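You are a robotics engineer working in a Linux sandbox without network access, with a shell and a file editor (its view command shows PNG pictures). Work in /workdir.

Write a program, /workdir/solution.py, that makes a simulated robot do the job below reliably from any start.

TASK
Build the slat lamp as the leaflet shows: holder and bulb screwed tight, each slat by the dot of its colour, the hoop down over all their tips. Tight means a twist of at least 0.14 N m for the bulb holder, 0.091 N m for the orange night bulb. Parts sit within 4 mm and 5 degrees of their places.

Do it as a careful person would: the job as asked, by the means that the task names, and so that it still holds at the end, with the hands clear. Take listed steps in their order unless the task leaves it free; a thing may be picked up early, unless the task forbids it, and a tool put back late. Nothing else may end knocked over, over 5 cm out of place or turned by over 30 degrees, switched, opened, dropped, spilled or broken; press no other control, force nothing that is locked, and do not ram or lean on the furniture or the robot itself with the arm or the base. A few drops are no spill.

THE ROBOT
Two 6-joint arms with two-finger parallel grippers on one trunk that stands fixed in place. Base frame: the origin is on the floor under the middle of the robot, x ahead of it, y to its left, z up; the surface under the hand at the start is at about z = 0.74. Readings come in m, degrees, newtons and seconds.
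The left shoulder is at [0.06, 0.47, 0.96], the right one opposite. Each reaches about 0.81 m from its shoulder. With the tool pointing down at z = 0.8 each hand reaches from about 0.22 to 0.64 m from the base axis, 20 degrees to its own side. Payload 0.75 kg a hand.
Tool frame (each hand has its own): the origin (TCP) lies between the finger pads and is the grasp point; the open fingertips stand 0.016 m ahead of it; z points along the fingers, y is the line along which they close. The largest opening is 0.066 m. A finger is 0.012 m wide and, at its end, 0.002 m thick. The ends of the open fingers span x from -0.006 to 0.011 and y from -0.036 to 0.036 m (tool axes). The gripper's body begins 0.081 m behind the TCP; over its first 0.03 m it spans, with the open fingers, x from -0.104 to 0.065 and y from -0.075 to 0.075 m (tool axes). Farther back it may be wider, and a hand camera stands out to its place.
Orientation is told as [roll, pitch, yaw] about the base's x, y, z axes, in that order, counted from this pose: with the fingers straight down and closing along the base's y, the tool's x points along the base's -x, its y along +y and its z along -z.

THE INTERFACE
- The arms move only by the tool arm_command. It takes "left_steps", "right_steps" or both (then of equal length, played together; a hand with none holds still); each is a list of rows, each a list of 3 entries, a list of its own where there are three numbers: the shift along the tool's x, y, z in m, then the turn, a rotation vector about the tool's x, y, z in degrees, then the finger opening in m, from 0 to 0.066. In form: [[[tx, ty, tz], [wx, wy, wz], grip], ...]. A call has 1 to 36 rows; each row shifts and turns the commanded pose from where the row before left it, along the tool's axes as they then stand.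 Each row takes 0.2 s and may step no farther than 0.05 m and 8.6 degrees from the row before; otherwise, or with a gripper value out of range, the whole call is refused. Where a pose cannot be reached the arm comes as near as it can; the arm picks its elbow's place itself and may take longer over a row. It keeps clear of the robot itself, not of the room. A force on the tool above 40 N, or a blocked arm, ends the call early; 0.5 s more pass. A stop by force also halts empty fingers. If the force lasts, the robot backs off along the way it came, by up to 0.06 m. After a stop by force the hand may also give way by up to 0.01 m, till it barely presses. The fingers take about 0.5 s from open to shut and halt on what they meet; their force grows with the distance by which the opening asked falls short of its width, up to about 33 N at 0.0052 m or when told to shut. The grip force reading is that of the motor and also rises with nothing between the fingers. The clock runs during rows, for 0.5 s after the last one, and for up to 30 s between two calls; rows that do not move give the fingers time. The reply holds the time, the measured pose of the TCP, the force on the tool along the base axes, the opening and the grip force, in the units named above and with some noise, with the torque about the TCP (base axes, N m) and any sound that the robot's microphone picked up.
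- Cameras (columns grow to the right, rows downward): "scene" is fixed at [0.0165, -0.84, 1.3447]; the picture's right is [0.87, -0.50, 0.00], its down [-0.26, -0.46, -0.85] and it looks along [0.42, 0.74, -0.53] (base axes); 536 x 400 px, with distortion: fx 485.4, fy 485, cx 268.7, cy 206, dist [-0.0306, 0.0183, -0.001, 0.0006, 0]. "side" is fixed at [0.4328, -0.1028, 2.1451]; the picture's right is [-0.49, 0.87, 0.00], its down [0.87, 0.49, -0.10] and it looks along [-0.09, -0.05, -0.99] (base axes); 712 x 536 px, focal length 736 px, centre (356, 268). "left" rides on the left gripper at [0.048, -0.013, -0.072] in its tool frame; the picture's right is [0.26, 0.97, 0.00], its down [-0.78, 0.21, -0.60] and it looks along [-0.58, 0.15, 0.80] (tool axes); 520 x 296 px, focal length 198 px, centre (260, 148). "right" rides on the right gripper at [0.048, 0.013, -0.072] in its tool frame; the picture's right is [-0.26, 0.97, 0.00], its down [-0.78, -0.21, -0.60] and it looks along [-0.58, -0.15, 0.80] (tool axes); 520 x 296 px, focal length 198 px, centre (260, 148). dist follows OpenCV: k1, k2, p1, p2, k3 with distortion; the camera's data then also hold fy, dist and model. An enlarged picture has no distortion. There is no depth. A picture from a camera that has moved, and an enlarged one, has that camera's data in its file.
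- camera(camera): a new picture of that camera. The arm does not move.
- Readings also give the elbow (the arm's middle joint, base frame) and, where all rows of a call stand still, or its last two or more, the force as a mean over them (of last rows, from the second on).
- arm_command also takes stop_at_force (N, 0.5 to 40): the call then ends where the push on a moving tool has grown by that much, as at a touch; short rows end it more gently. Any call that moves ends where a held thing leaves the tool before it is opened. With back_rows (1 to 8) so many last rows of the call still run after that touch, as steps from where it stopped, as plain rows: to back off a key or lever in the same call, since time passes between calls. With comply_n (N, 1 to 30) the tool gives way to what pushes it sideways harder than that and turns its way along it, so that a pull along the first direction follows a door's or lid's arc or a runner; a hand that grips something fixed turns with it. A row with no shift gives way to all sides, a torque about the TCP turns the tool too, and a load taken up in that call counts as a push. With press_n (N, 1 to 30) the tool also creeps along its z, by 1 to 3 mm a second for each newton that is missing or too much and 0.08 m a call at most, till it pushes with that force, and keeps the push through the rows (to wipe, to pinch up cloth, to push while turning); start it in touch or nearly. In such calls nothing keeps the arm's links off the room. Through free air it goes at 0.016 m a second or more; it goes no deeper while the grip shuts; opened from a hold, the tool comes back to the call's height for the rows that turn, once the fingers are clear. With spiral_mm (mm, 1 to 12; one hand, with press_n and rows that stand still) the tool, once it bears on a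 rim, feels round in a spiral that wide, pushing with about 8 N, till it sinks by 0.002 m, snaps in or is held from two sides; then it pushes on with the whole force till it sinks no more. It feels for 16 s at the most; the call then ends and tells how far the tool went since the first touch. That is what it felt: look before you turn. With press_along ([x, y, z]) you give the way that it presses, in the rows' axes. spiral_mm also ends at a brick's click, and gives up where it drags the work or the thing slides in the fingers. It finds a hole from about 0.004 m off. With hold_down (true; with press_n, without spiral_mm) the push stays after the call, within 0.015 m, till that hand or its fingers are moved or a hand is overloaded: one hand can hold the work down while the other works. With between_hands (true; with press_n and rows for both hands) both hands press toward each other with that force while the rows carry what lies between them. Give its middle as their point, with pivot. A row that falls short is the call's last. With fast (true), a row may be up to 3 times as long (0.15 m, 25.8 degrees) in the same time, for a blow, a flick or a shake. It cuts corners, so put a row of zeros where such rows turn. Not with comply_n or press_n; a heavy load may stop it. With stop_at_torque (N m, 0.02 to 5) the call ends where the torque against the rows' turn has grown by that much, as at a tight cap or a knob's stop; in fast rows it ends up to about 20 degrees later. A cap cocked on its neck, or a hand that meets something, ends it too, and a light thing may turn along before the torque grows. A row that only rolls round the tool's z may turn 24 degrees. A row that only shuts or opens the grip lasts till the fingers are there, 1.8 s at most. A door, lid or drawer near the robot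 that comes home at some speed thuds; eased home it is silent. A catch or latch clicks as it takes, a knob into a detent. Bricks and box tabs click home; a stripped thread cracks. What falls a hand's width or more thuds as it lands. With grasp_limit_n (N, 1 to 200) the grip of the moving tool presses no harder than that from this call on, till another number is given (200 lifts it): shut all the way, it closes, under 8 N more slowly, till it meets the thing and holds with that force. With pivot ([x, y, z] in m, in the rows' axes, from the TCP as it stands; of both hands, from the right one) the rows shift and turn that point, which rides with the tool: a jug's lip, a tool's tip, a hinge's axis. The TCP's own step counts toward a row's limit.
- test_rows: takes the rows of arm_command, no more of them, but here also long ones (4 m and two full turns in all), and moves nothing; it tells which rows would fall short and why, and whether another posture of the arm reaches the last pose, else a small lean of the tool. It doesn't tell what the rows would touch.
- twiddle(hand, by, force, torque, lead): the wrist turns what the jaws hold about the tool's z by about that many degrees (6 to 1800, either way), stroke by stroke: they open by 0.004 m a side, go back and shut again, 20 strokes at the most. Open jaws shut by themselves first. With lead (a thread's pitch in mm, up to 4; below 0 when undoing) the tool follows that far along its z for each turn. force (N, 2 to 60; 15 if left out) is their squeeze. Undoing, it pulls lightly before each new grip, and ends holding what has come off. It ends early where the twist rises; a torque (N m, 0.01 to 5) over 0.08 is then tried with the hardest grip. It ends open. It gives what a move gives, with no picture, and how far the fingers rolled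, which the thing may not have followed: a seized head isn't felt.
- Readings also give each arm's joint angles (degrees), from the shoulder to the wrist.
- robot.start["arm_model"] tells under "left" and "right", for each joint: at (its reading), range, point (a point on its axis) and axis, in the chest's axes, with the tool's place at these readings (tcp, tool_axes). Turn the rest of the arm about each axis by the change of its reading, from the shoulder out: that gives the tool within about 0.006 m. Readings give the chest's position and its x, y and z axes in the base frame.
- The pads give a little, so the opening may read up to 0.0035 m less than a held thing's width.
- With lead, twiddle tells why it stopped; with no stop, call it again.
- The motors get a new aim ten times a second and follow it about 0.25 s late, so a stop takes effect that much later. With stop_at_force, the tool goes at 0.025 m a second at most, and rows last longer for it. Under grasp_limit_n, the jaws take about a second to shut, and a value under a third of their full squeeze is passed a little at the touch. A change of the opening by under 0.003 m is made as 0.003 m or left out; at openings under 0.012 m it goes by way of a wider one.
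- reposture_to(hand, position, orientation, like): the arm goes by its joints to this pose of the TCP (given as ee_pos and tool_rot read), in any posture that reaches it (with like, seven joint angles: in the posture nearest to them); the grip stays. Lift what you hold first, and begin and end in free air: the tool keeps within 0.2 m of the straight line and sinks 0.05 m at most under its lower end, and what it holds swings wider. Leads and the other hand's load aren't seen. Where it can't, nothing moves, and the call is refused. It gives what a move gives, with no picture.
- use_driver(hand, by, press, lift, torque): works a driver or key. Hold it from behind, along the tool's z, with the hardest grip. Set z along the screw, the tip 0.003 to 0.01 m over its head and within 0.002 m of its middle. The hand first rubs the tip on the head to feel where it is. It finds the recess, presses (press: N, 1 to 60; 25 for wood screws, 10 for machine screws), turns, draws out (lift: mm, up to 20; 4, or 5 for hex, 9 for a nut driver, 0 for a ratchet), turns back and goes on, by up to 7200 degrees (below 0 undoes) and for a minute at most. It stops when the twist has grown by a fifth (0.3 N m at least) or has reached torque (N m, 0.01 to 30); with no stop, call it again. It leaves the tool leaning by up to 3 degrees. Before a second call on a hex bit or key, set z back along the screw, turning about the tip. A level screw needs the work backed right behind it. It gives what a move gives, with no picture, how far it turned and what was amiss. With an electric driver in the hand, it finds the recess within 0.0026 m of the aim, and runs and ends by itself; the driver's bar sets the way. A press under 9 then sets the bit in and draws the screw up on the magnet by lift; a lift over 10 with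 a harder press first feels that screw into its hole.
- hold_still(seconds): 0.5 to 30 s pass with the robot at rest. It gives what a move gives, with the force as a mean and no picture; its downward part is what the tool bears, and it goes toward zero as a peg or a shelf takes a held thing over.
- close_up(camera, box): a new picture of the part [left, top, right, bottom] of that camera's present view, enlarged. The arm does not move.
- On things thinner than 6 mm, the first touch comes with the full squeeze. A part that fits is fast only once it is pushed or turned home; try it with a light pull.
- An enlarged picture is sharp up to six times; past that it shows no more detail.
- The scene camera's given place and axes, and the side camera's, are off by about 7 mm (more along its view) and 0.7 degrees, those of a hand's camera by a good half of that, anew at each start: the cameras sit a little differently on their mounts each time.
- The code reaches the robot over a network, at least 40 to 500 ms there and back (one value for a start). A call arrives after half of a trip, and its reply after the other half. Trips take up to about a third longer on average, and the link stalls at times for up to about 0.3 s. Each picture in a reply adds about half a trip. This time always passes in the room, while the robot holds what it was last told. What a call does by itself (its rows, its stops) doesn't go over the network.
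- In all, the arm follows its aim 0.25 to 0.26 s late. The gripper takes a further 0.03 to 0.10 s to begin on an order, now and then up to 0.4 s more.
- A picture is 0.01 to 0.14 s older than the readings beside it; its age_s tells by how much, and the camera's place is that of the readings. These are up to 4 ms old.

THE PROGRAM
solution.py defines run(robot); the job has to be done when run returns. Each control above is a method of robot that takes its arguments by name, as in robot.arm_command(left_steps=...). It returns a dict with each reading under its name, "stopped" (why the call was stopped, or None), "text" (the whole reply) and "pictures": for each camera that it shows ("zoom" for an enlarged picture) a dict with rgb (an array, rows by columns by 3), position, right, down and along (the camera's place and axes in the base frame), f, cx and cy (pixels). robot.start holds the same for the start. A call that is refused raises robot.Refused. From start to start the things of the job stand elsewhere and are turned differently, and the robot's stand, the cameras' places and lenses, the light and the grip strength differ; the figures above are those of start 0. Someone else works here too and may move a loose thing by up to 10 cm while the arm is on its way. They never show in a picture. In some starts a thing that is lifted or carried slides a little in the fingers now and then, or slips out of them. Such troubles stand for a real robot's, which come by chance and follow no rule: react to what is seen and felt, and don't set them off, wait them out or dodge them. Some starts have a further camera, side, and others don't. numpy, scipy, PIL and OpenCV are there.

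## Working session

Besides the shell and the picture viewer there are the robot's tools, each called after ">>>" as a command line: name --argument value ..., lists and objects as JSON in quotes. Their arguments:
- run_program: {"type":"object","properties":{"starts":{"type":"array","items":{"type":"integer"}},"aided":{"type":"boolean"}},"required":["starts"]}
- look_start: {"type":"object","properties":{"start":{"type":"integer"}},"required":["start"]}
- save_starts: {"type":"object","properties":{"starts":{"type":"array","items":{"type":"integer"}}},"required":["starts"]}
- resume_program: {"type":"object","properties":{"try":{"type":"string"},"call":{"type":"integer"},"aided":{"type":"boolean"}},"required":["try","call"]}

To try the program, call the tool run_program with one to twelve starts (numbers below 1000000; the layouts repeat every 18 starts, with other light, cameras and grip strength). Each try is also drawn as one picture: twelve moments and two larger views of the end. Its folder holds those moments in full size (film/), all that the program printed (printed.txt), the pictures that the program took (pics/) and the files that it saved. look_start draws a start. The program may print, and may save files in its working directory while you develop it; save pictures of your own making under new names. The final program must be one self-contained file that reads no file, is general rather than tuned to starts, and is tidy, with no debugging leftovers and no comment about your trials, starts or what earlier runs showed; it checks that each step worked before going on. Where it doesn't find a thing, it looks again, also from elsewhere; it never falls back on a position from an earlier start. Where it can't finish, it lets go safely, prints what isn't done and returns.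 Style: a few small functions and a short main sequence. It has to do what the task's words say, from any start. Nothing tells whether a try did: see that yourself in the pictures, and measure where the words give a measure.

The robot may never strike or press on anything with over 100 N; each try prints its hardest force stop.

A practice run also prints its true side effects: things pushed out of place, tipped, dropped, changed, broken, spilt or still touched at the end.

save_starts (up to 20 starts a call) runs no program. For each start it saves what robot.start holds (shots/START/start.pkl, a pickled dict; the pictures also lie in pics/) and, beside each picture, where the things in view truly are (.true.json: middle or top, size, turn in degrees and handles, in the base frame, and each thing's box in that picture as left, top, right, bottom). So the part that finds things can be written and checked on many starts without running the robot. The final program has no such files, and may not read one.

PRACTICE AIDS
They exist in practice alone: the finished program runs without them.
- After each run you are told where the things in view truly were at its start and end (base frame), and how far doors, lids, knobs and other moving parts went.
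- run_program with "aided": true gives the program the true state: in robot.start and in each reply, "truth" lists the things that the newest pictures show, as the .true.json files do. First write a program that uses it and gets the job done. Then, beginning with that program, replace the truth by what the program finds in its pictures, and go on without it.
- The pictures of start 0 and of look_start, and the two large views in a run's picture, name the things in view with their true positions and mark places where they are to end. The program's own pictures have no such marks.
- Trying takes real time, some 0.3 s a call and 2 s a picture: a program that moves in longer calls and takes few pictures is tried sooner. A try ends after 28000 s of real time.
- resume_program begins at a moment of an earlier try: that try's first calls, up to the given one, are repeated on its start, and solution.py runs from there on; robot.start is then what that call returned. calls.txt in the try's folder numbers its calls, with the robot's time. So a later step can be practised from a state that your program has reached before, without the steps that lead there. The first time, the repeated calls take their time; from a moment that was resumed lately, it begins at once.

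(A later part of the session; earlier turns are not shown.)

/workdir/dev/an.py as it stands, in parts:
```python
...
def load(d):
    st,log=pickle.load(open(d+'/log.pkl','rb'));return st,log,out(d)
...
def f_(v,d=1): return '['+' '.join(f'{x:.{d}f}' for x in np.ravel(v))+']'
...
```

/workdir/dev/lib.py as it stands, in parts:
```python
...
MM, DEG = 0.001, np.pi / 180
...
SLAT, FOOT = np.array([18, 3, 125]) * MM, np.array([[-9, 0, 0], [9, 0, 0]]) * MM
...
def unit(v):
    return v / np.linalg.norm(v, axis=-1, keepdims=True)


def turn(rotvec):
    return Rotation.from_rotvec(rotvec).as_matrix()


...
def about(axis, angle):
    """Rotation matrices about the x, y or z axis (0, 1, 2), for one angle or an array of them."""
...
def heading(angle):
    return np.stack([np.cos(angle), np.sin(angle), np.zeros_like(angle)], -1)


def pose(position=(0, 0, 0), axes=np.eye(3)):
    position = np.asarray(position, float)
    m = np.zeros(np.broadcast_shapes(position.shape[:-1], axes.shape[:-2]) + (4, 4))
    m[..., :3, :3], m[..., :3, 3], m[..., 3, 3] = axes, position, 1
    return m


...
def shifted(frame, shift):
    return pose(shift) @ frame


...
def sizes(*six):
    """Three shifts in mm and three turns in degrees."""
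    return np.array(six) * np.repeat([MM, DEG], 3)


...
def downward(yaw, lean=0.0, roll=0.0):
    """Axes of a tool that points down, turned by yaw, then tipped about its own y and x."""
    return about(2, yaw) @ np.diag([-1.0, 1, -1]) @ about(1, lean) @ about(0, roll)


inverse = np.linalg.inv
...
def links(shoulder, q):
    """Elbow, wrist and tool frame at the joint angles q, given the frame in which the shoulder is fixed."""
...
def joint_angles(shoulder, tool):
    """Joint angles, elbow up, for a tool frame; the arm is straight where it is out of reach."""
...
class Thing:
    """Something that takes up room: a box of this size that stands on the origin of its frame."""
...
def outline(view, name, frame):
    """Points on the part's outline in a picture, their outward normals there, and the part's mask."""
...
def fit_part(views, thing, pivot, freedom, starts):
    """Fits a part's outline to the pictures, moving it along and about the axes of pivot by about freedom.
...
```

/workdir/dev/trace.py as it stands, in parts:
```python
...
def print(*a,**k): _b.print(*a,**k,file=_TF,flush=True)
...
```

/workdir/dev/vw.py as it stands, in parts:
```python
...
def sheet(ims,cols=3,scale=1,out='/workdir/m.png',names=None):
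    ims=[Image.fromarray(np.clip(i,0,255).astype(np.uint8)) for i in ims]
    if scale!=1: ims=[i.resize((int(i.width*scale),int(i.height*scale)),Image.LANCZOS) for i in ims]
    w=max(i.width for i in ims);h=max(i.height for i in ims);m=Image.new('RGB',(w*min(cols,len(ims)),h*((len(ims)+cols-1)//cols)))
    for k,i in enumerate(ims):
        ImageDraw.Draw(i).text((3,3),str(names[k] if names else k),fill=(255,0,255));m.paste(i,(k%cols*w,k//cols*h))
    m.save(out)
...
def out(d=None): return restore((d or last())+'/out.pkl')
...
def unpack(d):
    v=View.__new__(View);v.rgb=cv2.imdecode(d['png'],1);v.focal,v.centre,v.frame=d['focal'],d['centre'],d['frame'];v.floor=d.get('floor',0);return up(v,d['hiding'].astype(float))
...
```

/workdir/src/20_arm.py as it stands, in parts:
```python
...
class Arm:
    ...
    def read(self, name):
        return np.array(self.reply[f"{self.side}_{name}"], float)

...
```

```bash
cd /workdir/dev && cat > jl.py <<'E'
from an import *
import sys
d,a,b=sys.argv[1],int(sys.argv[2]),int(sys.argv[3])
st,log,O=load('/workdir/runs/'+d)
prev={}
for i in range(a-1,b):
    n,k,r=log[i]
    if n!='arm_command' or isinstance(r,str): print(i+1,n);continue
    side='right' if 'right_steps' in k else 'left';rows=k[side+'_steps']
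    sh=pose(np.add(st['chest position'],st['arm_model'][side]['point'][1]))
    T=pose(r[side+'_ee_pos'],Rotation.from_euler('xyz',r[side+'_tool_rot'],degrees=True).as_matrix()@downward(0.))
    q=joint_angles(sh,T)/DEG
    s=T[:3,:3]@np.sum([x[0] for x in rows],0)/MM
    P=prev.get(side)
    if P is not None:
        dq=(joint_angles(sh,shifted(P[0],s*MM))/DEG-P[1])
        print(i+1,side[0],len(rows),'cmd',f_(s),'got',f_((T-P[0])[:3,3]/MM),'dqc',f_(dq,2),'dq',f_(q-P[1],2),'F',f_(r[side+'_wrist_force']),'T',f_(r[side+'_wrist_torque'],2), ('q '+f_(q,0)) if len(rows)>3 else '')
    prev[side]=(T,q)
E
python3 jl.py 039_start240 762 800 | cut -c1-230
```

```text
763 r 6 cmd [-7.7 44.0 -37.7] got [-11.1 43.9 -29.5] dqc [6.99 5.80 0.60 0.37 -6.65 6.58] dq [7.45 5.23 -0.41 0.02 -3.95 6.17] F [-6.0 -4.4 -0.2] T [-0.17 0.15 0.05] q [33 -73 101 2 65 -88]
764 close_up
765 close_up
766 r 6 cmd [19.1 8.1 -0.5] got [19.7 9.3 -0.8] dqc [-0.57 3.47 -4.65 -0.05 1.20 -0.51] dq [0.39 3.43 -4.56 -1.76 0.69 1.63] F [-6.3 -5.4 -0.8] T [0.19 -0.12 -0.02] q [34 -70 97 0 65 -87]
767 r 3 cmd [1.2 0.9 -2.0] got [0.1 0.1 -1.9] dqc [0.01 0.43 -0.16 0.00 -0.27 0.01] dq [-0.00 0.31 -0.02 0.01 -0.09 -0.01] F [-6.6 -5.5 -0.2] T [-0.02 0.10 -0.03] 
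768 r 3 cmd [0.7 0.5 -2.3] got [0.4 0.8 -2.0] dqc [0.01 0.35 0.01 0.00 -0.35 0.01] dq [0.12 0.37 -0.08 -0.10 -0.18 0.16] F [-7.5 -5.1 -1.5] T [-0.07 0.20 0.01] 
769 r 3 cmd [-2.6 -1.9 -7.0] got [1.6 0.9 -3.7] dqc [-0.02 0.09 1.38 0.00 -1.47 -0.03] dq [-0.05 0.16 0.56 0.06 -1.52 -0.08] F [1.0 0.9 3.6] T [-0.06 0.22 -0.03] 
770 r 3 cmd [-2.7 -1.5 -4.2] got [-0.6 -0.4 -1.6] dqc [0.04 -0.13 1.10 0.01 -0.97 0.03] dq [0.01 -0.21 0.64 -0.02 -0.83 0.02] F [6.9 3.2 13.8] T [-0.11 0.19 0.00] 
771 r 3 cmd [-2.9 -1.6 -4.6] got [-1.1 -0.8 -0.1] dqc [0.05 -0.12 1.16 0.01 -1.05 0.04] dq [0.02 -0.68 0.97 -0.05 -1.09 0.04] F [5.0 3.3 19.8] T [-0.11 0.18 -0.02] 
772 r 6 cmd [8.6 4.8 43.5] got [0.0 0.2 19.8] dqc [-0.13 -1.77 -6.73 -0.03 8.50 -0.06] dq [0.07 -1.58 -2.07 -0.11 3.86 0.04] F [-0.8 -0.3 -6.2] T [0.16 -0.14 0.04] q [34 -71 97 0 65 -87]
773 r 5 cmd [-19.3 -10.7 -9.6] got [-14.3 -9.4 -4.9] dqc [0.31 -2.89 5.93 0.01 -3.04 0.29] dq [0.01 -2.26 4.08 0.05 -1.43 0.58] F [7.9 4.6 -1.4] T [-0.03 0.00 0.01] q [34 -74 101 0 64 -86]
774 close_up
775 close_up
777 l 23 cmd [-259.4 -262.5 83.5] got [-196.4 -315.1 -27.8] dqc [-32.31 32.28 -69.02 -3.37 47.25 -12.13] dq [-31.47 24.93 -33.18 14.84 -22.21 -36.34] F [0.0 18.7 -0.2] T [0.09 0.10 0.04] q [-90 -26 36 45 61 -109]
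778 close_up
779 close_up
780 l 36 cmd [248.2 532.2 35.6] got [182.4 556.5 132.3] dqc [81.41 -61.24 89.48 -108.84 -42.16 153.30] dq [71.47 -61.80 57.23 -41.38 22.10 88.35] F [8.5 -4.1 1.6] T [0.04 -0.23 0.00] q [-19 -88 93 3 83 -21]
781 l 11 cmd [-40.7 39.9 -1.2] got [-42.6 41.3 0.7] dqc [5.51 -9.43 9.17 -0.24 -0.06 5.54] dq [9.40 -8.07 7.53 -5.20 2.88 11.57] F [8.0 -1.8 2.2] T [0.06 -0.19 0.05] q [-9 -96 101 -2 86 -9]
782 l 6 cmd [-15.6 41.9 5.6] got [-15.0 41.6 4.6] dqc [9.06 -3.70 2.09 0.03 1.88 9.01] dq [8.12 -2.69 1.45 1.10 2.82 8.31] F [7.9 -0.5 2.2] T [-0.08 -0.23 0.01] q [-1 -99 102 -1 88 -1]
783 r 5 cmd [13.5 8.3 -14.8] got [10.9 7.8 -7.8] dqc [-0.10 3.99 -2.25 0.00 -1.74 -0.11] dq [0.33 3.92 -3.62 -0.55 1.34 -0.01] F [-7.9 -5.7 -2.0] T [0.18 -0.17 -0.02] q [34 -70 97 -0 65 -86]
784 r 3 cmd [5.0 1.0 0.6] got [4.0 2.2 0.7] dqc [-0.29 0.73 -1.16 -0.02 0.43 -0.29] dq [-0.07 0.76 -1.22 0.00 0.56 -0.07] F [-8.7 -4.3 -1.5] T [0.14 -0.07 -0.07] 
785 r 3 cmd [1.3 1.0 -2.1] got [0.8 0.5 -2.2] dqc [0.01 0.46 -0.19 0.00 -0.27 0.01] dq [-0.02 0.53 -0.26 0.02 0.04 -0.02] F [-7.5 -3.7 -1.5] T [-0.03 0.14 -0.04] 
786 r 3 cmd [-2.4 -1.3 -6.9] got [1.7 0.8 -2.6] dqc [0.04 0.15 1.28 0.00 -1.43 0.05] dq [-0.02 0.12 0.36 -0.06 -1.18 0.01] F [1.5 2.0 3.9] T [-0.07 0.19 -0.01] 
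787 r 3 cmd [-3.5 -0.0 -4.4] got [-0.1 -0.1 -2.9] dqc [0.30 -0.08 1.08 0.01 -1.00 0.29] dq [0.01 -0.00 0.62 -0.03 -1.02 0.03] F [6.9 3.8 14.2] T [-0.12 0.32 0.00] 
788 r 3 cmd [-3.2 -1.2 -4.0] got [-1.3 -0.7 0.0] dqc [0.13 -0.18 1.14 0.00 -0.96 0.13] dq [0.05 -0.65 0.91 -0.05 -0.96 0.07] F [6.7 1.9 19.4] T [-0.11 0.24 -0.03] 
789 r 6 cmd [9.0 3.9 43.2] got [0.3 1.0 20.3] dqc [-0.28 -1.72 -6.69 0.01 8.41 -0.33] dq [0.10 -1.66 -2.04 0.01 3.59 0.08] F [0.2 0.8 -6.4] T [0.12 -0.18 -0.02] q [34 -70 96 -0 66 -86]
790 r 5 cmd [-21.4 -12.0 -9.4] got [-16.7 -11.2 -5.1] dqc [0.35 -3.33 6.51 0.00 -3.18 0.36] dq [-0.04 -2.87 4.97 0.13 -1.91 0.31] F [9.4 4.7 -0.5] T [-0.01 -0.01 0.01] q [34 -73 101 -0 64 -86]
791 close_up
792 close_up
793 l 25 cmd [107.2 -311.5 -110.3] got [69.5 -327.5 -113.1] dqc [-40.26 46.45 -36.65 -0.91 -10.58 -39.95] dq [-58.21 48.38 -33.32 31.27 -5.33 -72.32] F [-5.0 7.2 0.9] T [0.05 0.18 0.09] q [-59 -51 69 31 83 -73]
794 l 22 cmd [-257.2 -257.8 88.1] got [-195.1 -311.7 -24.6] dqc [-31.76 31.56 -68.73 -3.20 47.48 -10.84] dq [-30.82 23.94 -32.40 14.24 -22.80 -36.07] F [0.7 10.9 1.1] T [0.02 0.08 0.06] q [-90 -27 36 45 60 -109]
795 close_up
796 close_up
797 l 22 cmd [50.8 -45.2 24.6] got [87.0 10.7 -8.6] dqc [4.74 16.40 -36.33 -7.43 11.96 18.21] dq [7.90 -3.48 12.67 13.29 -15.24 78.34] F [1.5 -16.7 -3.3] T [0.06 0.09 0.15] q [-82 -30 49 58 45 -31]
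798 l 8 cmd [18.7 6.1 -3.6] got [17.3 8.5 -6.7] dqc [2.04 -0.44 1.59 0.65 -2.24 0.04] dq [1.97 -1.20 4.22 3.67 -3.92 20.02] F [1.4 -16.0 -4.4] T [0.08 0.02 0.19] q [-80 -31 53 62 41 -11]
799 close_up
800 close_up
```

```bash
cd /workdir/dev && cat > fr.py <<'E'
from an import *
def series(d):
    st,log=pickle.load(open(d+'/log.pkl','rb'));S={'left':[],'right':[]};C={};Q={}
    rp=lambda r,s: pose(r[s+'_ee_pos'],Rotation.from_euler('xyz',r[s+'_tool_rot'],degrees=True).as_matrix()@downward(0.))
    sh={s:pose(np.add(st['chest position'],st['arm_model'][s]['point'][1])) for s in S}
    for s in S: C[s]=rp(st,s);Q[s]=joint_angles(sh[s],C[s])
    for i,(n,k,r) in enumerate(log):
        if n!='arm_command' or isinstance(r,str): continue
        s='right' if 'right_steps' in k else 'left';path=[joint_angles(sh[s],C[s])]
        for t,w,g in k[s+'_steps']:
            C[s]=C[s]@pose(t,turn(np.array(w)*DEG));path.append(joint_angles(sh[s],C[s]))
        q=joint_angles(sh[s],rp(r,s))
        if r['stopped'] or 'out of reach' in r['text']: C[s]=rp(r,s);Q[s]=q;continue
        path=np.array(path)
        S[s].append(dict(i=i+1,q=q,q0=Q[s],c=path[-1],c0=path[0],mono=(abs(np.diff(path,axis=0)).sum(0)-abs(path[-1]-path[0]))<0.05*DEG,n=len(path)-1,comply='comply_n' in k,w=r[s+'_width'],grip=k[s+'_steps'][-1][2],F=np.array(r[s+'_wrist_force'])))
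        Q[s]=q
    return S
if __name__=='__main__':
  import glob
  A={d[-3:]:series(d) for d in sorted(glob.glob('/workdir/runs/039_*'))};pickle.dump(A,open('/tmp/fr.pkl','wb'))
E
python3 fr.py && cat > fr2.py <<'E'
from an import *
A=pickle.load(open('/tmp/fr.pkl','rb'))
def feats(q):
    e,w,T=links(np.eye(4),q);rad=heading(q[:,0])
    z=T[:,:3,2];a3=about(2,q[:,0])@about(1,q[:,1]+q[:,2]);ax3=a3[:,:,0];ax4=(a3@about(0,q[:,3]))[:,:,1]
    return (e*rad).sum(1),((w-e)*rad).sum(1),(z*rad).sum(1),(np.cross(z,-Z)*ax3).sum(1),(np.cross(z,-Z)*ax4).sum(1)
for s,S in A.items():
    L=[x for x in S['right'] if x['n']>4 and x['grip']>0]
    q=np.array([x['q'] for x in L]);e=np.array([x['c'] for x in L])-q;dq=q-np.array([x['q0'] for x in L]);mono=np.array([x['mono'] for x in L])
    f=feats(q);out=s
    for j in range(6):
        m=mono[:,j]&(abs(dq[:,j])>0.5*DEG)&(abs(e[:,j])<4*DEG);sg=np.sign(dq[m,j]);one=np.ones(m.sum())
        G={0:[],1:[f[0],f[1],f[2]],2:[f[1],f[2]],3:[f[3]],4:[f[4]],5:[]}[j];G=[g[m] for g in G]
        M=np.column_stack([one,sg]+G);y=e[m,j]/DEG
        c=least_squares(lambda c:M@c-y,np.zeros(M.shape[1]),loss='soft_l1',f_scale=0.05).x
        out+=f' | f{c[1]:.2f} r{np.median(abs(M@c-y)):.2f}'
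    print(out,len(L))
E
python3 fr2.py
```

```text
230 | f0.09 r0.10 | f0.89 r0.16 | f0.36 r0.13 | f0.00 r0.18 | f0.21 r0.17 | f0.21 r0.24 179
231 | f0.11 r0.18 | f1.09 r0.25 | f0.39 r0.17 | f0.13 r0.20 | f0.26 r0.17 | f0.24 r0.30 91
232 | f0.11 r0.19 | f1.16 r0.32 | f0.44 r0.53 | f-0.03 r0.25 | f0.33 r0.26 | f0.09 r0.28 133
233 | f0.20 r0.31 | f1.04 r0.46 | f0.38 r0.32 | f0.09 r0.26 | f0.15 r0.26 | f0.06 r0.43 123
234 | f0.10 r0.13 | f0.97 r0.24 | f0.34 r0.23 | f0.01 r0.28 | f0.15 r0.19 | f0.10 r0.21 120
235 | f0.13 r0.10 | f1.10 r0.14 | f0.25 r0.15 | f0.08 r0.39 | f0.13 r0.24 | f0.20 r0.25 128
236 | f0.11 r0.13 | f0.99 r0.22 | f0.38 r0.25 | f0.14 r0.30 | f0.20 r0.27 | f0.24 r0.27 119
237 | f0.22 r0.15 | f1.08 r0.28 | f0.38 r0.24 | f0.16 r0.29 | f0.17 r0.21 | f0.30 r0.23 125
238 | f0.09 r0.13 | f1.08 r0.21 | f0.06 r0.43 | f0.28 r0.23 | f0.20 r0.35 | f0.22 r0.23 118
239 | f0.13 r0.18 | f1.08 r0.30 | f0.44 r0.35 | f0.14 r0.28 | f0.21 r0.31 | f0.04 r0.29 124
240 | f0.16 r0.10 | f1.02 r0.20 | f0.46 r0.26 | f0.08 r0.19 | f0.20 r0.19 | f0.20 r0.25 118
241 | f0.08 r0.13 | f1.03 r0.22 | f0.09 r0.51 | f0.27 r0.25 | f0.17 r0.34 | f0.14 r0.35 94
```

```bash
cd /workdir/dev && cat > fr3.py <<'E'
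from an import *
A=pickle.load(open('/tmp/fr.pkl','rb'))
exec(open('fr2.py').read().split('for s,S')[0].split("'rb'))")[1])
ALL={j:[] for j in range(6)}
for s,S in A.items():
  for side in ('right',):
    L=S[side];out=s+side[0]
    for j in range(6):
        R=[];same=[]
        for a,b in zip(L,L[1:]):
            da,db=(a['q']-a['q0'])[j]/DEG,(b['q']-b['q0'])[j]/DEG
            if a['mono'][j] and b['mono'][j] and abs(da)>0.25 and abs(db)>0.2 and abs(b['q']-b['q0']).max()<12*DEG and abs(b['F'][2])<60:
                lost=((b['c']-b['c0'])[j]/DEG-db)*np.sign(db)
                (R if da*db<0 else same).append(lost)
                ALL[j].append((da*db<0,lost,*[f[0] for f in feats(b['q'][None])],b['comply'],int(s),abs(db)))
        q=lambda v:f'{np.median(v):.2f}±{np.subtract(*np.percentile(v,[75,25]))/2:.2f}' if len(v)>2 else '    -    '
        out+=f' | {q(R)}({len(R)}) {q(same)}'
    print(out)
pickle.dump(ALL,open('/tmp/all.pkl','wb'))
for j in range(6):
    M=np.array(ALL[j],float);r=M[M[:,0]>0]
    cols={1:[2,3,4],2:[3,4],3:[5],4:[6]}.get(j,[])
    Xm=np.column_stack([np.ones(len(r))]+[r[:,c] if j<3 else abs(r[:,c]) for c in cols])
    c=least_squares(lambda c:Xm@c-r[:,1],np.zeros(Xm.shape[1]),loss='soft_l1',f_scale=0.05).x
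    print(j,len(r),c,np.median(abs(Xm@c-r[:,1])),'plain',np.median(r[:,1]),np.median(abs(r[:,1]-np.median(r[:,1]))),'comply',np.median(r[r[:,7]>0,1]) if r[:,7].any() else None)
E
python3 fr3.py
```

```text
230r | 0.34±0.05(6) -0.04±0.10 | 1.89±0.27(41) -0.03±0.10 | 0.68±0.35(12) 0.04±0.14 | 0.11±0.10(24) -0.09±0.12 | 0.41±0.22(14) 0.02±0.12 | 0.02±0.28(19) 0.07±0.18
231r | 0.35±0.07(10) -0.09±0.06 | 2.30±0.15(25) -0.04±0.11 | 0.88±0.17(24) -0.02±0.15 | 0.14±0.23(18) 0.02±0.19 | 0.44±0.14(21) -0.02±0.14 | 0.18±0.16(24) 0.10±0.13
232r | 0.21±0.07(20) -0.03±0.12 | 2.28±0.19(32) 0.01±0.10 | 0.82±0.22(28) 0.01±0.12 | 0.06±0.18(36) -0.05±0.10 | 0.31±0.18(33) 0.01±0.12 | 0.22±0.18(35) 0.11±0.19
233r | 0.25±0.09(26) -0.04±0.09 | 2.42±0.22(39) -0.00±0.11 | 0.85±0.24(43) 0.01±0.12 | 0.23±0.18(33) -0.08±0.16 | 0.31±0.21(46) 0.02±0.11 | 0.15±0.23(58) 0.07±0.12
234r | 0.31±0.02(15) -0.02±0.06 | 2.11±0.21(33) -0.02±0.09 | 0.54±0.23(41) -0.02±0.15 | 0.08±0.18(27) -0.07±0.19 | 0.33±0.21(32) -0.02±0.16 | 0.19±0.15(24) 0.08±0.16
235r | 0.25±0.07(16) -0.02±0.07 | 2.28±0.16(32) -0.02±0.09 | 0.58±0.16(37) 0.02±0.14 | 0.10±0.17(23) -0.14±0.13 | 0.17±0.20(29) 0.01±0.11 | 0.14±0.15(30) 0.06±0.16
236r | 0.24±0.05(20) -0.03±0.09 | 2.05±0.18(36) 0.00±0.08 | 0.59±0.28(31) -0.00±0.15 | 0.16±0.13(28) -0.10±0.12 | 0.29±0.16(30) 0.01±0.11 | 0.30±0.17(27) 0.07±0.15
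237r | 0.34±0.10(19) 0.01±0.09 | 2.02±0.13(43) -0.00±0.08 | 0.87±0.30(46) 0.02±0.14 | 0.08±0.12(25) -0.00±0.14 | 0.29±0.24(47) 0.03±0.14 | 0.29±0.33(25) 0.08±0.12
238r | 0.30±0.05(12) 0.02±0.05 | 2.40±0.26(32) 0.01±0.11 | 0.35±0.32(36) 0.03±0.16 | 0.10±0.11(26) -0.07±0.16 | -0.00±0.26(34) 0.01±0.13 | 0.16±0.18(24) 0.08±0.14
239r | 0.32±0.08(17) -0.02±0.07 | 2.05±0.19(32) -0.03±0.13 | 0.66±0.32(55) -0.05±0.17 | 0.10±0.15(39) -0.01±0.16 | 0.09±0.19(48) -0.03±0.14 | 0.13±0.17(30) 0.05±0.14
240r | 0.18±0.13(24) -0.01±0.10 | 1.93±0.22(64) -0.02±0.10 | 0.92±0.25(90) 0.06±0.14 | 0.15±0.11(46) -0.09±0.15 | 0.33±0.17(83) 0.03±0.10 | 0.19±0.31(42) 0.08±0.20
241r | 0.28±0.08(19) -0.06±0.08 | 2.13±0.19(17) -0.05±0.12 | 0.44±0.27(22) -0.06±0.16 | 0.15±0.13(17) -0.07±0.10 | 0.12±0.33(20) -0.00±0.14 | 0.19±0.30(22) 0.11±0.13
0 204 [0.28] 0.08827435813165413 plain 0.2791129507636431 0.0879420708124263 comply 0.09656263148592636
1 426 [0.94 3.23 2.27 0.17] 0.15257690863082263 plain 2.142429611326772 0.25369806934811256 comply -0.12983234940917454
2 465 [ 0.85 -0.4   0.03] 0.2643245227883816 plain 0.7424719855249098 0.2631588770711484 comply 0.6766642485811666
3 342 [0.1  0.27] 0.1386720107412689 plain 0.11987082028269264 0.14282533286502097 comply 0.010213306645910802
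4 437 [ 0.28 -0.18] 0.22048420942456148 plain 0.26184492092690226 0.22370185871373716 comply 0.2224370024420214
5 360 [0.17] 0.2313464056766486 plain 0.17512221891041768 0.2324886119362805 comply 0.1458492796253686
```

```bash
cd /workdir/dev && cat > fr4.py <<'E'
from an import *
A=pickle.load(open('/tmp/fr.pkl','rb'))
R=[]
for s,S in A.items():
  for side in ('right','left'):
    L=S[side]
    for a,b in zip(L,L[1:]):
        j=2;da,db=(a['q']-a['q0'])[j]/DEG,(b['q']-b['q0'])[j]/DEG
        if a['mono'][j] and b['mono'][j] and abs(da)>0.25 and abs(db)>0.2 and abs(b['q']-b['q0']).max()<12*DEG:
            R.append((da*db<0,((b['c']-b['c0'])[j]/DEG-db)*np.sign(db),b['q'][2]/DEG,db,b['comply'],a['comply'],b['grip']==0,side=='left',b['n']))
R=np.array(R,float)
q=lambda v:f'{np.median(v):5.2f}±{np.subtract(*np.percentile(v,[75,25]))/2:.2f}({len(v):3d})' if len(v)>2 else '       -       '
for lo,hi in((0,30),(30,50),(50,70),(70,90),(90,110),(110,150)):
    m=(R[:,2]>lo)&(R[:,2]<=hi);print(lo,hi,*[q(R[m&(R[:,0]==rev)&(np.sign(R[:,3])==sg)&(R[:,4]==c),1]) for rev in(1,0) for sg in(1,-1) for c in (0,1)])
E
python3 fr4.py
```

```text
0 30  0.54±0.44( 23)  0.18±0.33(  8) -0.31±0.35( 19)        -        -0.00±0.45( 21) -0.01±0.19( 48) -0.20±0.53( 36) -0.31±0.09( 10)
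30 50  0.62±0.29( 61)  0.56±0.12( 11)  0.17±0.37( 19)  0.56±0.15( 16) -0.12±0.34(106) -0.02±0.19(145) -0.08±0.25( 84) -0.23±0.11( 12)
50 70  0.71±0.28( 57)  0.87±0.06(  3)  0.67±0.21( 40)        -        -0.06±0.23(141)  0.03±0.11(260) -0.08±0.21( 80) -0.05±0.07( 16)
70 90  0.78±0.22( 54)  0.76±0.12( 22)  0.99±0.37( 63)        -        -0.01±0.19(173)  0.03±0.09(383) -0.00±0.19( 89) -0.10±0.10( 45)
90 110  0.77±0.16( 33)  0.85±0.06( 11)  1.03±0.40( 66)        -        -0.01±0.14(136)  0.11±0.16(129) -0.00±0.13( 31) -0.01±0.10( 45)
110 150        -               -         0.72±0.05( 10)        -         0.01±0.12( 99) -0.03±0.11( 16) -0.10±0.19( 12) -0.03±0.04(  4)
```

```bash
cd /workdir/dev && cat > w2.py <<'E'
from an import *
import re
for d in sys.argv[1:]:
    d='/workdir/runs/039_start'+d;O=out(d);t=open(d+'/trace.txt').read()
    for m in re.finditer(r'watch2[^\n]*#(\d+) c[^\n]*\n    low (\S+)',t):
        i=int(m.group(1));o=O[i]
        if o[1]!='slat': continue
        V=[unpack(v) for v in o[2]];F=o[4]
        th=Thing('slat',F,SLAT);c=fit_part(V[1:],th,o[6],sizes(3,2,3,1.5,3,1.5),3)
        ways=[F[:3,:3].T@unit(v.frame[:3,3]-F[:3,3]) for v in V[1:]]
        print(d[-3:],i,'low',m.group(2),f'c {o[5]:.2f}->{c:.2f}','foot',f_((inverse(F)@th.frame)[:3,3]/MM),'ways',f_(ways[0]),f_(ways[1]),[len(outline(v,'slat',F)[0]) for v in V])
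E
python3 w2.py 231 233 234 235 237 239 240
```

```text
233 30 low 16.8 c 0.81->0.87 foot [-1.1 -0.6 -1.0] ways [0.5 0.7 0.5] [0.7 0.2 0.7] [140, 107, 146]
233 31 low 17.3 c 0.82->0.87 foot [-0.8 -0.5 -0.9] ways [0.5 0.7 0.5] [0.7 0.1 0.7] [137, 104, 138]
233 32 low 17.3 c 0.77->0.87 foot [-1.1 -0.9 -1.1] ways [0.5 0.7 0.5] [0.7 0.1 0.7] [134, 103, 139]
233 33 low 16.8 c 0.80->0.87 foot [-0.9 -0.6 -1.0] ways [0.5 0.7 0.5] [0.7 0.2 0.7] [129, 109, 135]
233 34 low 17.7 c 0.69->0.87 foot [-1.5 -1.7 -2.4] ways [0.5 0.6 0.7] [0.7 0.1 0.7] [126, 143, 104]
233 35 low 1.0 c 0.85->0.87 foot [-0.4 -0.4 -0.6] ways [0.5 0.6 0.7] [0.7 0.1 0.7] [122, 145, 102]
235 36 low 0.9 c 0.80->0.89 foot [-1.8 -1.1 -1.2] ways [0.5 0.7 0.5] [0.9 0.2 0.5] [141, 106, 103]
237 66 low 17.0 c 0.83->0.87 foot [0.8 1.4 0.9] ways [0.3 0.8 0.5] [0.8 0.5 0.3] [99, 139, 98]
237 67 low 0.1 c 0.75->0.88 foot [0.7 1.9 1.0] ways [0.3 0.8 0.5] [0.8 0.5 0.3] [100, 141, 99]
239 57 low 16.8 c 0.85->0.86 foot [0.5 1.0 0.3] ways [0.1 0.9 0.5] [0.9 0.3 0.3] [120, 109, 99]
239 59 low 0.5 c 0.82->0.84 foot [0.2 0.8 0.3] ways [0.1 0.9 0.5] [0.9 0.3 0.3] [119, 111, 102]
240 51 low 17.9 c 0.75->0.88 foot [0.3 0.8 -0.7] ways [0.1 -0.6 0.8] [0.8 -0.3 0.5] [102, 126, 168]
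240 52 low 1.5 c 0.75->0.88 foot [0.3 0.6 -0.4] ways [0.1 -0.6 0.8] [0.8 -0.3 0.5] [101, 126, 159]
240 67 low 16.5 c 0.73->0.90 foot [1.1 0.5 0.5] ways [0.7 0.6 0.5] [0.9 -0.0 0.5] [105, 141, 133]
240 68 low 16.3 c 0.79->0.88 foot [0.1 0.6 0.3] ways [0.7 0.6 0.4] [0.9 -0.0 0.5] [101, 141, 135]
240 69 low 16.0 c 0.80->0.88 foot [-0.0 1.0 0.4] ways [0.7 0.6 0.5] [0.9 0.3 0.3] [99, 145, 99]
240 70 low 16.2 c 0.82->0.89 foot [0.7 1.0 0.6] ways [0.7 0.6 0.5] [0.9 0.3 0.3] [98, 141, 100]
240 71 low 16.3 c 0.82->0.89 foot [0.4 0.6 0.5] ways [0.7 0.6 0.5] [0.9 -0.0 0.5] [101, 141, 137]
240 72 low 16.2 c 0.83->0.89 foot [1.2 0.9 0.5] ways [0.7 0.6 0.5] [0.9 0.3 0.3] [100, 142, 100]
240 73 low 16.3 c 0.78->0.89 foot [0.5 0.5 0.4] ways [0.7 0.6 0.5] [0.9 -0.0 0.5] [100, 141, 137]
240 74 low 16.7 c 0.84->0.89 foot [0.3 0.3 0.2] ways [0.7 0.6 0.5] [0.9 -0.0 0.5] [101, 141, 135]
240 75 low 16.0 c 0.84->0.90 foot [1.4 1.2 0.7] ways [0.7 0.6 0.5] [0.9 0.3 0.3] [102, 143, 100]
240 76 low 15.0 c 0.67->0.89 foot [0.4 1.6 1.9] ways [0.7 0.6 0.5] [0.9 -0.0 0.5] [99, 145, 138]
240 77 low 16.8 c 0.83->0.89 foot [-0.4 0.1 0.1] ways [0.7 0.6 0.5] [0.9 -0.0 0.5] [100, 137, 134]
240 78 low 16.4 c 0.83->0.90 foot [0.6 1.2 0.8] ways [0.7 0.6 0.5] [0.9 0.3 0.3] [100, 143, 100]
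240 79 low 16.4 c 0.82->0.90 foot [2.0 1.4 0.9] ways [0.7 0.6 0.5] [0.9 0.3 0.3] [100, 141, 99]
240 80 low 16.5 c 0.84->0.89 foot [0.3 0.4 0.2] ways [0.7 0.6 0.5] [0.9 -0.0 0.5] [103, 141, 135]
```

```bash
cd /workdir && cat > dev/fl.py <<'E'
import re,glob,sys
for f in sorted(glob.glob(f'/workdir/runs/{sys.argv[1]}*/trace.txt')):
    t=open(f).read()
    for m in re.finditer(r'@(\d+) take slat[^\n]* (\w) cost \d+ lean (\S+) w\d+ ->(\[.*?\])[^\n]*\n    desc[^\n]* w\S+ (?:dots(\d+)\S+ )?lamp (\[.*?\])[^\n]*\n    (own|watch)[^\n]*\n    low (\S+) (.*) rot',t):
        if float(m.group(8))>8: print(f.split('/')[-2][-3:],m.group(1),m.group(2),m.group(3),m.group(4),'d',m.group(5),m.group(7)[0],m.group(9))
E
python3 dev/fl.py 039
```

```text
230 525 r 5 [-24 -42 -16] d 2 o [1.3 1.2 25.8][-0.6 -1.5 22.7][0.4 0.1 20.7][0.1 0.1 16.6][1.6 2.0 15.2][2.3 3.0 15.0]
231 348 r 25 [48 0 -16] d 1 w [-2.2 -2.5 23.3][-0.3 0.4 23.4][-0.1 0.1 21.0][-0.3 -0.2 17.3][2.4 0.8 12.0][3.5 2.5 11.5][1.9 2.7 11.6]
231 611 r 5 [-42 24 -16] d 3 o [-2.0 0.3 25.4][-0.2 0.0 23.3][0.6 -0.1 21.0][2.0 1.9 18.1][1.4 1.6 16.8][1.4 1.6 16.8]
232 639 r 10 [-42 24 -16] d 3 o [-1.8 -1.2 24.2][0.1 -0.2 22.8][0.1 -0.2 21.3][2.1 1.3 18.0][3.5 2.9 16.1][3.3 3.0 16.0]
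233 382 r 30 [48 0 -16] d 1 w [-1.1 -1.8 24.7][0.4 0.4 23.2][0.3 0.4 21.6][-0.0 0.4 19.1][3.9 1.8 17.8][3.8 3.0 17.6][1.6 2.5 17.8]
233 646 r 10 [-24 42 -16] d 6 o [-0.2 -1.2 24.1][-1.3 -1.3 22.9][-0.5 0.2 20.5][0.1 0.8 16.9][3.6 4.6 16.2][3.0 2.3 16.1]
233 760 r 20 [-42 24 -16] d 2 w [-1.6 -1.4 24.9][0.4 -0.9 22.8][-0.2 0.0 20.6][1.8 2.1 18.1][3.7 3.9 17.3][2.5 3.4 17.2]
234 520 r 5 [-24 -42 -16] d 2 o [-0.6 -1.3 24.7][-0.8 -1.2 22.0][-0.2 -0.9 20.7][0.2 -0.2 18.8][1.8 2.4 16.4][2.7 3.4 16.2][1.8 2.4 16.3]
234 612 r 15 [-42 24 -16] d 2 w [-1.8 -1.1 24.9][-0.3 -0.9 22.9][0.8 -0.2 20.5][1.4 1.3 17.7][3.5 4.4 17.4][2.6 4.4 17.4]
235 399 r 30 [48 0 -16] d 1 w [-0.2 -0.8 25.8][-0.9 0.1 22.8][-0.6 0.3 20.5][2.2 1.7 18.5][3.3 3.6 17.8][1.6 3.4 17.7]
235 632 r 5 [24 -42 -16] d 2 o [-1.1 -2.2 24.9][-1.0 -0.8 22.8][-0.3 -0.1 20.7][2.6 2.0 17.6][3.0 2.4 16.8][2.9 2.3 16.6]
236 578 r 5 [24 -42 -16] d 1 o [-0.2 -2.1 26.9][-1.2 -0.9 21.5][-0.7 -0.7 20.0][0.6 0.2 19.0][2.2 2.3 16.1][3.0 2.4 16.0][3.1 2.7 16.0]
236 623 r 15 [-42 24 -16] d 2 o [-2.1 -2.2 22.8][0.7 -0.1 22.9][0.2 -0.2 20.4][1.1 1.7 17.2][2.7 4.1 16.7][2.8 4.1 16.6]
237 538 r 5 [-24 -42 -16] d 2 o [-2.3 -1.5 24.3][0.3 -0.1 22.7][0.1 -0.5 20.5][3.3 1.8 17.8][3.4 1.9 16.4][3.1 2.1 16.5]
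237 610 r 5 [24 -42 -16] d 1 o [-3.7 -1.5 23.3][-0.5 0.1 23.1][0.6 0.6 20.6][2.8 1.3 18.1][2.7 1.0 16.6][3.0 0.9 16.5]
237 653 r 10 [-42 24 -16] d 2 o [-3.6 -1.9 22.4][0.1 -0.5 22.6][0.4 -0.3 21.2][2.8 2.1 18.7][2.8 1.8 16.9][3.2 1.8 17.1]
237 699 r 5 [-48 0 -16] d 3 o [-1.3 0.9 25.1][-0.4 0.2 22.4][0.0 -0.0 20.7][3.9 1.9 17.9][3.4 0.9 15.8][3.2 1.7 15.9]
238 375 r 15 [48 0 -16] d 2 o [-2.6 -1.8 21.9][-2.1 -1.0 22.5][2.1 2.0 21.6][0.6 -0.6 18.4][0.9 0.3 15.9][1.4 0.4 15.8][1.4 0.4 15.1]
238 514 r 10 [0 48 -16] d 4 o [1.9 1.0 26.5][0.2 -0.5 23.8][0.3 0.0 21.9][0.8 1.1 20.7][-0.9 -0.6 15.7][-0.9 -1.1 18.0][1.2 1.6 16.5][1.1 1.6 16.1][1.0 1.2 15.9]
239 618 r 35 [-42 24 -16] d None w [-2.7 -0.8 22.5][0.6 -0.4 22.9][0.5 -0.5 20.7][2.6 1.2 18.0][4.0 3.0 16.4][2.6 3.0 16.7]
239 716 r 5 [-48 0 -16] d 3 o [-3.4 -0.8 23.0][-0.1 -0.2 22.8][0.3 -0.2 21.2][2.9 0.8 17.7][3.5 0.9 16.3][2.7 0.9 16.2]
240 532 r 5 [-24 -42 -16] d 2 o [-0.8 -1.0 25.7][-0.8 -0.7 23.2][-0.3 0.1 20.0][3.1 2.3 16.7][4.0 2.8 16.5][3.7 1.6 16.7]
240 574 r 5 [0 -48 -16] d 3 o [-0.7 -0.3 25.6][-1.0 -0.0 23.4][0.1 0.5 20.8][3.9 2.0 17.9][4.1 2.3 17.6][4.3 1.4 17.5]
240 654 r 5 [24 -42 -16] d 1 o [0.2 -1.2 24.8][-1.2 -0.3 22.7][-1.5 -0.4 19.8][-0.2 -0.2 18.9][3.2 1.6 16.1][4.4 1.9 15.9][4.1 1.7 15.9]
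240 752 r 5 [-42 -24 -16] d 3 o [-0.1 -0.2 25.3][-0.4 -0.3 23.3][-0.1 0.2 21.3][3.0 2.0 17.7][3.2 2.0 16.2][3.6 1.9 16.2]
```

```bash
cd /workdir && grep -A4 "take bulb" runs/039_start235/trace.txt | cut -c1-330 | head -12; for s in 234 235; do grep -A3 "take hoop" runs/039_start$s/trace.txt | cut -c1-300; done; for s in 231 232 233 234 235 236 237 238 239 241; do grep -o "exam@[0-9]* #[0-9]* c[^]]*\]\(True\| ev[^T]*True\|False\)[^]]*\]" runs/039_start$s/trace.txt | sed 's/exam@[0-9]* #[0-9]*//' | tr '\n' ' '; echo; done
```

```text
@279 take bulb orange [43 -334 -17] r cost 26 lean -85 w13 ->[-14 -336 -17] #26 c0.02 [0.0 0.0 0.0 0.0 0.0 -0.0]Trying again: the bulb is not where it was.
 exam@284 #27 c0.01 [0.0 0.0 0.0 0.0 0.0 -0.0]
@288 locate bulb exam@291 #30 c0.64 [2.3 -0.0 -2.6 0.5 1.2 1.2] -> [-36 -316 -18] [-0.87 0.49 0.00]
@298 take bulb orange [-36 -316 -17] r cost 11 lean -55 w26 ->[0 0 25] #31 c0.70 [-0.5 0.7 -0.0 0.1 0.3 0.0]
    desc True [-1.8 0.6 20.6][0.4 0.5 11.7][0.8 -1.1 5.9][-0.2 -0.2 -0.3] w23.8 dots2/0.1 lamp [-0.3 1.1 0.4 -0.0 0.0 -0.5]
    watch1 dots6/0.1 #32 c0.75 [0.3 0.6 -0.3 0.3 -0.2 0.0]
    low 0.1 [1.5 0.0 23.1][0.9 0.3 20.9][-1.0 -0.4 16.5][-0.2 -0.0 17.4][0.4 0.1 12.8][0.2 0.1 8.6][0.5 0.2 4.4][0.1 0.5 0.1] rot [0.3 0.3 0.4] [0.6 0.4 0.2] dots7/0.1 lamp [0.0 -1.0 0.1 0.0 -0.0 0.2]
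    desc True [-0.1 0.6 28.2][-0.2 -0.5 14.4][0.2 -0.1 6.0][0.0 0.9 -0.4]
@718 take hoop brown [-49 297 -23] r cost 22 lean 50 w22 ->[0 -0 99] #65 c0.80 [0.3 -1.1 0.3 -0.3 0.4 -0.3]
    desc True [0.2 2.0 23.1][-0.8 0.9 13.0][-0.3 -2.3 3.2][1.0 0.4 1.0]Trying again: the fingers missed the hoop.
 exam@729 #66 c0.77 [1.9 0.4 -0.4 0.2 -0.2 2.0]
@735 take hoop brown [-51 297 -23] l cost 26 lean 60 w22 ->[0 -0 99] #67 c0.73 [-0.7 -0.7 0.5 -0.3 0.3 -2.7]
    desc True [-3.1 1.6 20.1][0.0 -0.4 11.8][0.6 -0.2 5.0][1.9 -1.1 3.6][2.4 -2.0 2.9][2.1 -1.9 2.7]Trying again: the fingers missed the hoop.
 exam@748 #68 c0.74 [8.7 -0.7 -0.1 0.2 -0.3 0.4]
@752 take hoop brown [-46 303 -23] r cost 19 lean 30 w22 ->[0 -0 99] #69 c0.80 [0.7 -0.5 -0.1 -0.2 0.1 3.0]
    desc True [-0.7 1.0 23.0][1.0 1.0 13.8][0.4 -0.7 1.3][0.3 -0.6 1.2] w21.8 lamp [0.0 -0.0 0.0 -0.0 -0.0 -0.0]
    own #70 c0.71 [-0.3 -0.1 0.4 0.2 -0.2 -0.0]
    low -0.1 [-0.9 0.0 21.4][-0.4 0.2 16.4][-0.3 0.3 14.5][0.8 0.3 9.8][-0.0 -1.0 4.9][-0.0 0.2 -0.1] rot [-0.1 -0.4 0.2] [-0.0 -0.3 0.0] exam@776 #71 c0.78 [-1.5 0.5 -1.0 0.2 0.1 0.9]True [1.5 0.3 98.0]
@751 take hoop brown [-12 372 -22] l cost 14 lean 40 w22 ->[-0 0 99] #72 c0.71 [-0.4 0.2 0.1 0.8 0.1 -1.8]
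    desc True [-0.3 -0.8 21.2][0.7 -0.6 12.6][0.5 -1.0 5.8][-0.5 0.3 -0.2]Trying again: the fingers missed the hoop.
 exam@763 #73 c0.75 [1.2 1.3 -0.2 -1.1 -0.6 -1.7]
@767 take hoop brown [-11 373 -23] l cost 14 lean 40 w22 ->[-0 0 99] #74 c0.70 [0.1 -0.6 0.4 1.1 0.6 -5.3]
    desc True [0.3 0.6 21.1][1.0 0.2 13.2][-0.7 -0.2 4.9][-0.4 0.1 -0.3] w21.4 lamp [-0.0 -0.0 0.0 0.0 -0.0 -0.0]
    own #75 c0.74 [1.9 0.7 0.6 -1.0 0.1 0.3]
    low 0.6 [-1.0 0.0 19.1][0.4 0.3 17.1][0.8 -0.7 16.9][0.4 0.0 13.1][-0.1 0.0 7.6][-0.3 0.4 2.2][-0.0 -0.5 0.9][1.3 -2.2 0.6] rot [-0.1 -0.2 -0.0] [-0.1 1.0 0.1] exam@790 #76 c0.81 [-2.0 -0.1 -0.4 -0.0 0.1 1.0]True [1.1 -1.6 98.6]
 c0.58 [0.6 1.0 0.7 0.8 -0.3 -0.1] ev0.22 ev0.19True [0.6 1.0 0.7]  c0.66 [-2.9 0.4 -0.9 0.5 3.6 3.7]True [-2.9 0.4 20.1]  c0.74 [0.5 -0.1 -0.9 0.7 -0.2 -1.6]True [0.5 0.1 98.1] 
 c0.49 [1.4 0.5 0.2 1.7 -1.0 -0.5] ev0.17 ev0.22True [1.4 0.5 0.2]  c0.67 [-3.6 -1.0 -1.0 -1.2 3.0 1.2]True [-3.6 -1.0 20.0]  c0.79 [0.9 -0.6 -0.7 0.3 -0.3 3.1]True [0.9 0.7 98.3] 
 c0.46 [-0.3 0.5 0.5 0.6 -0.4 -0.4] ev0.20 ev0.18True [-0.3 0.5 0.5]  c0.65 [-2.3 -0.7 -1.1 -0.2 3.6 1.6]True [-2.3 -0.7 19.9]  c0.78 [-0.7 0.4 -0.7 0.1 -0.4 2.2]True [-0.4 -0.7 98.3] 
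 c0.50 [-0.4 0.3 0.2 2.4 -0.7 -1.3] ev0.20 ev0.23True [-0.4 0.3 0.2]  c0.62 [-6.4 1.0 -6.8 -0.3 3.8 -2.7]True [-6.4 1.0 14.2]  c0.78 [-1.5 0.5 -1.0 0.2 0.1 0.9]True [1.5 0.3 98.0] 
 c0.45 [0.4 -0.2 0.7 -3.1 -0.9 -0.7] ev0.21 ev0.18True [0.4 -0.2 0.7]  c0.60 [3.2 1.0 -1.5 0.6 -3.7 -0.6]True [3.2 1.0 19.5]  c0.81 [-2.0 -0.1 -0.4 -0.0 0.1 1.0]True [1.1 -1.6 98.6] 
 c0.51 [0.8 -0.6 0.5 -1.4 0.0 0.3] ev0.20 ev0.18True [0.8 -0.6 0.5]  c0.63 [-3.6 0.7 -0.9 0.5 3.7 2.9]True [-3.6 0.7 20.1]  c0.79 [-2.1 -0.2 -0.7 -0.1 -0.5 -1.0]True [1.7 1.2 98.3] 
 c0.46 [0.7 -1.7 0.8 -4.6 -0.2 1.3] ev0.20 ev0.13True [0.7 -1.7 0.8]  c0.64 [7.1 -0.4 -0.9 0.0 -8.7 0.0]True [7.1 -0.4 20.1]  c0.76 [-2.8 -1.1 -0.7 0.1 -0.3 -0.4]True [2.8 1.1 98.3] 
 c0.51 [0.4 0.1 0.5 0.3 -0.3 0.9] ev0.26 ev0.19True [0.4 0.1 0.5]  c0.70 [-3.5 -0.5 -1.4 0.0 3.7 2.9]True [-3.5 -0.5 19.6]  c0.81 [-0.6 -0.1 -0.6 -0.3 0.3 3.6]True [-0.3 -0.4 98.4] 
 c0.53 [0.6 0.3 0.8 0.3 -0.4 0.6] ev0.28 ev0.20True [0.6 0.3 0.8]  c0.67 [-1.3 0.5 -0.9 0.9 3.6 -0.4]True [-1.3 0.5 20.1]  c0.80 [0.1 0.4 -0.6 -0.2 0.3 -0.1]True [-0.2 0.4 98.4] 
 c0.58 [-0.3 -0.5 0.4 0.3 0.0 1.3] ev0.23 ev0.20True [-0.3 -0.5 0.4]  c0.65 [-2.8 0.2 -0.7 0.8 3.4 2.2]True [-2.8 0.2 20.3]  c0.81 [-0.0 -0.8 -0.8 0.3 -0.0 3.0]True [0.6 -0.6 98.2] 
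```

```bash
cd /workdir/dev && rm -f ../m.png && python3 - <<'E'
from an import *
ims=[]
for d in sorted(glob.glob('/workdir/runs/039_*'))+sorted(glob.glob('/workdir/runs/037_*'))[:4]:
    st,log=pickle.load(open(d+'/log.pkl','rb'));ims.append(st['pictures']['scene']['rgb'][100:380,60:500])
sheet(ims,4,0.8)
E
```

```text
(no output)
```

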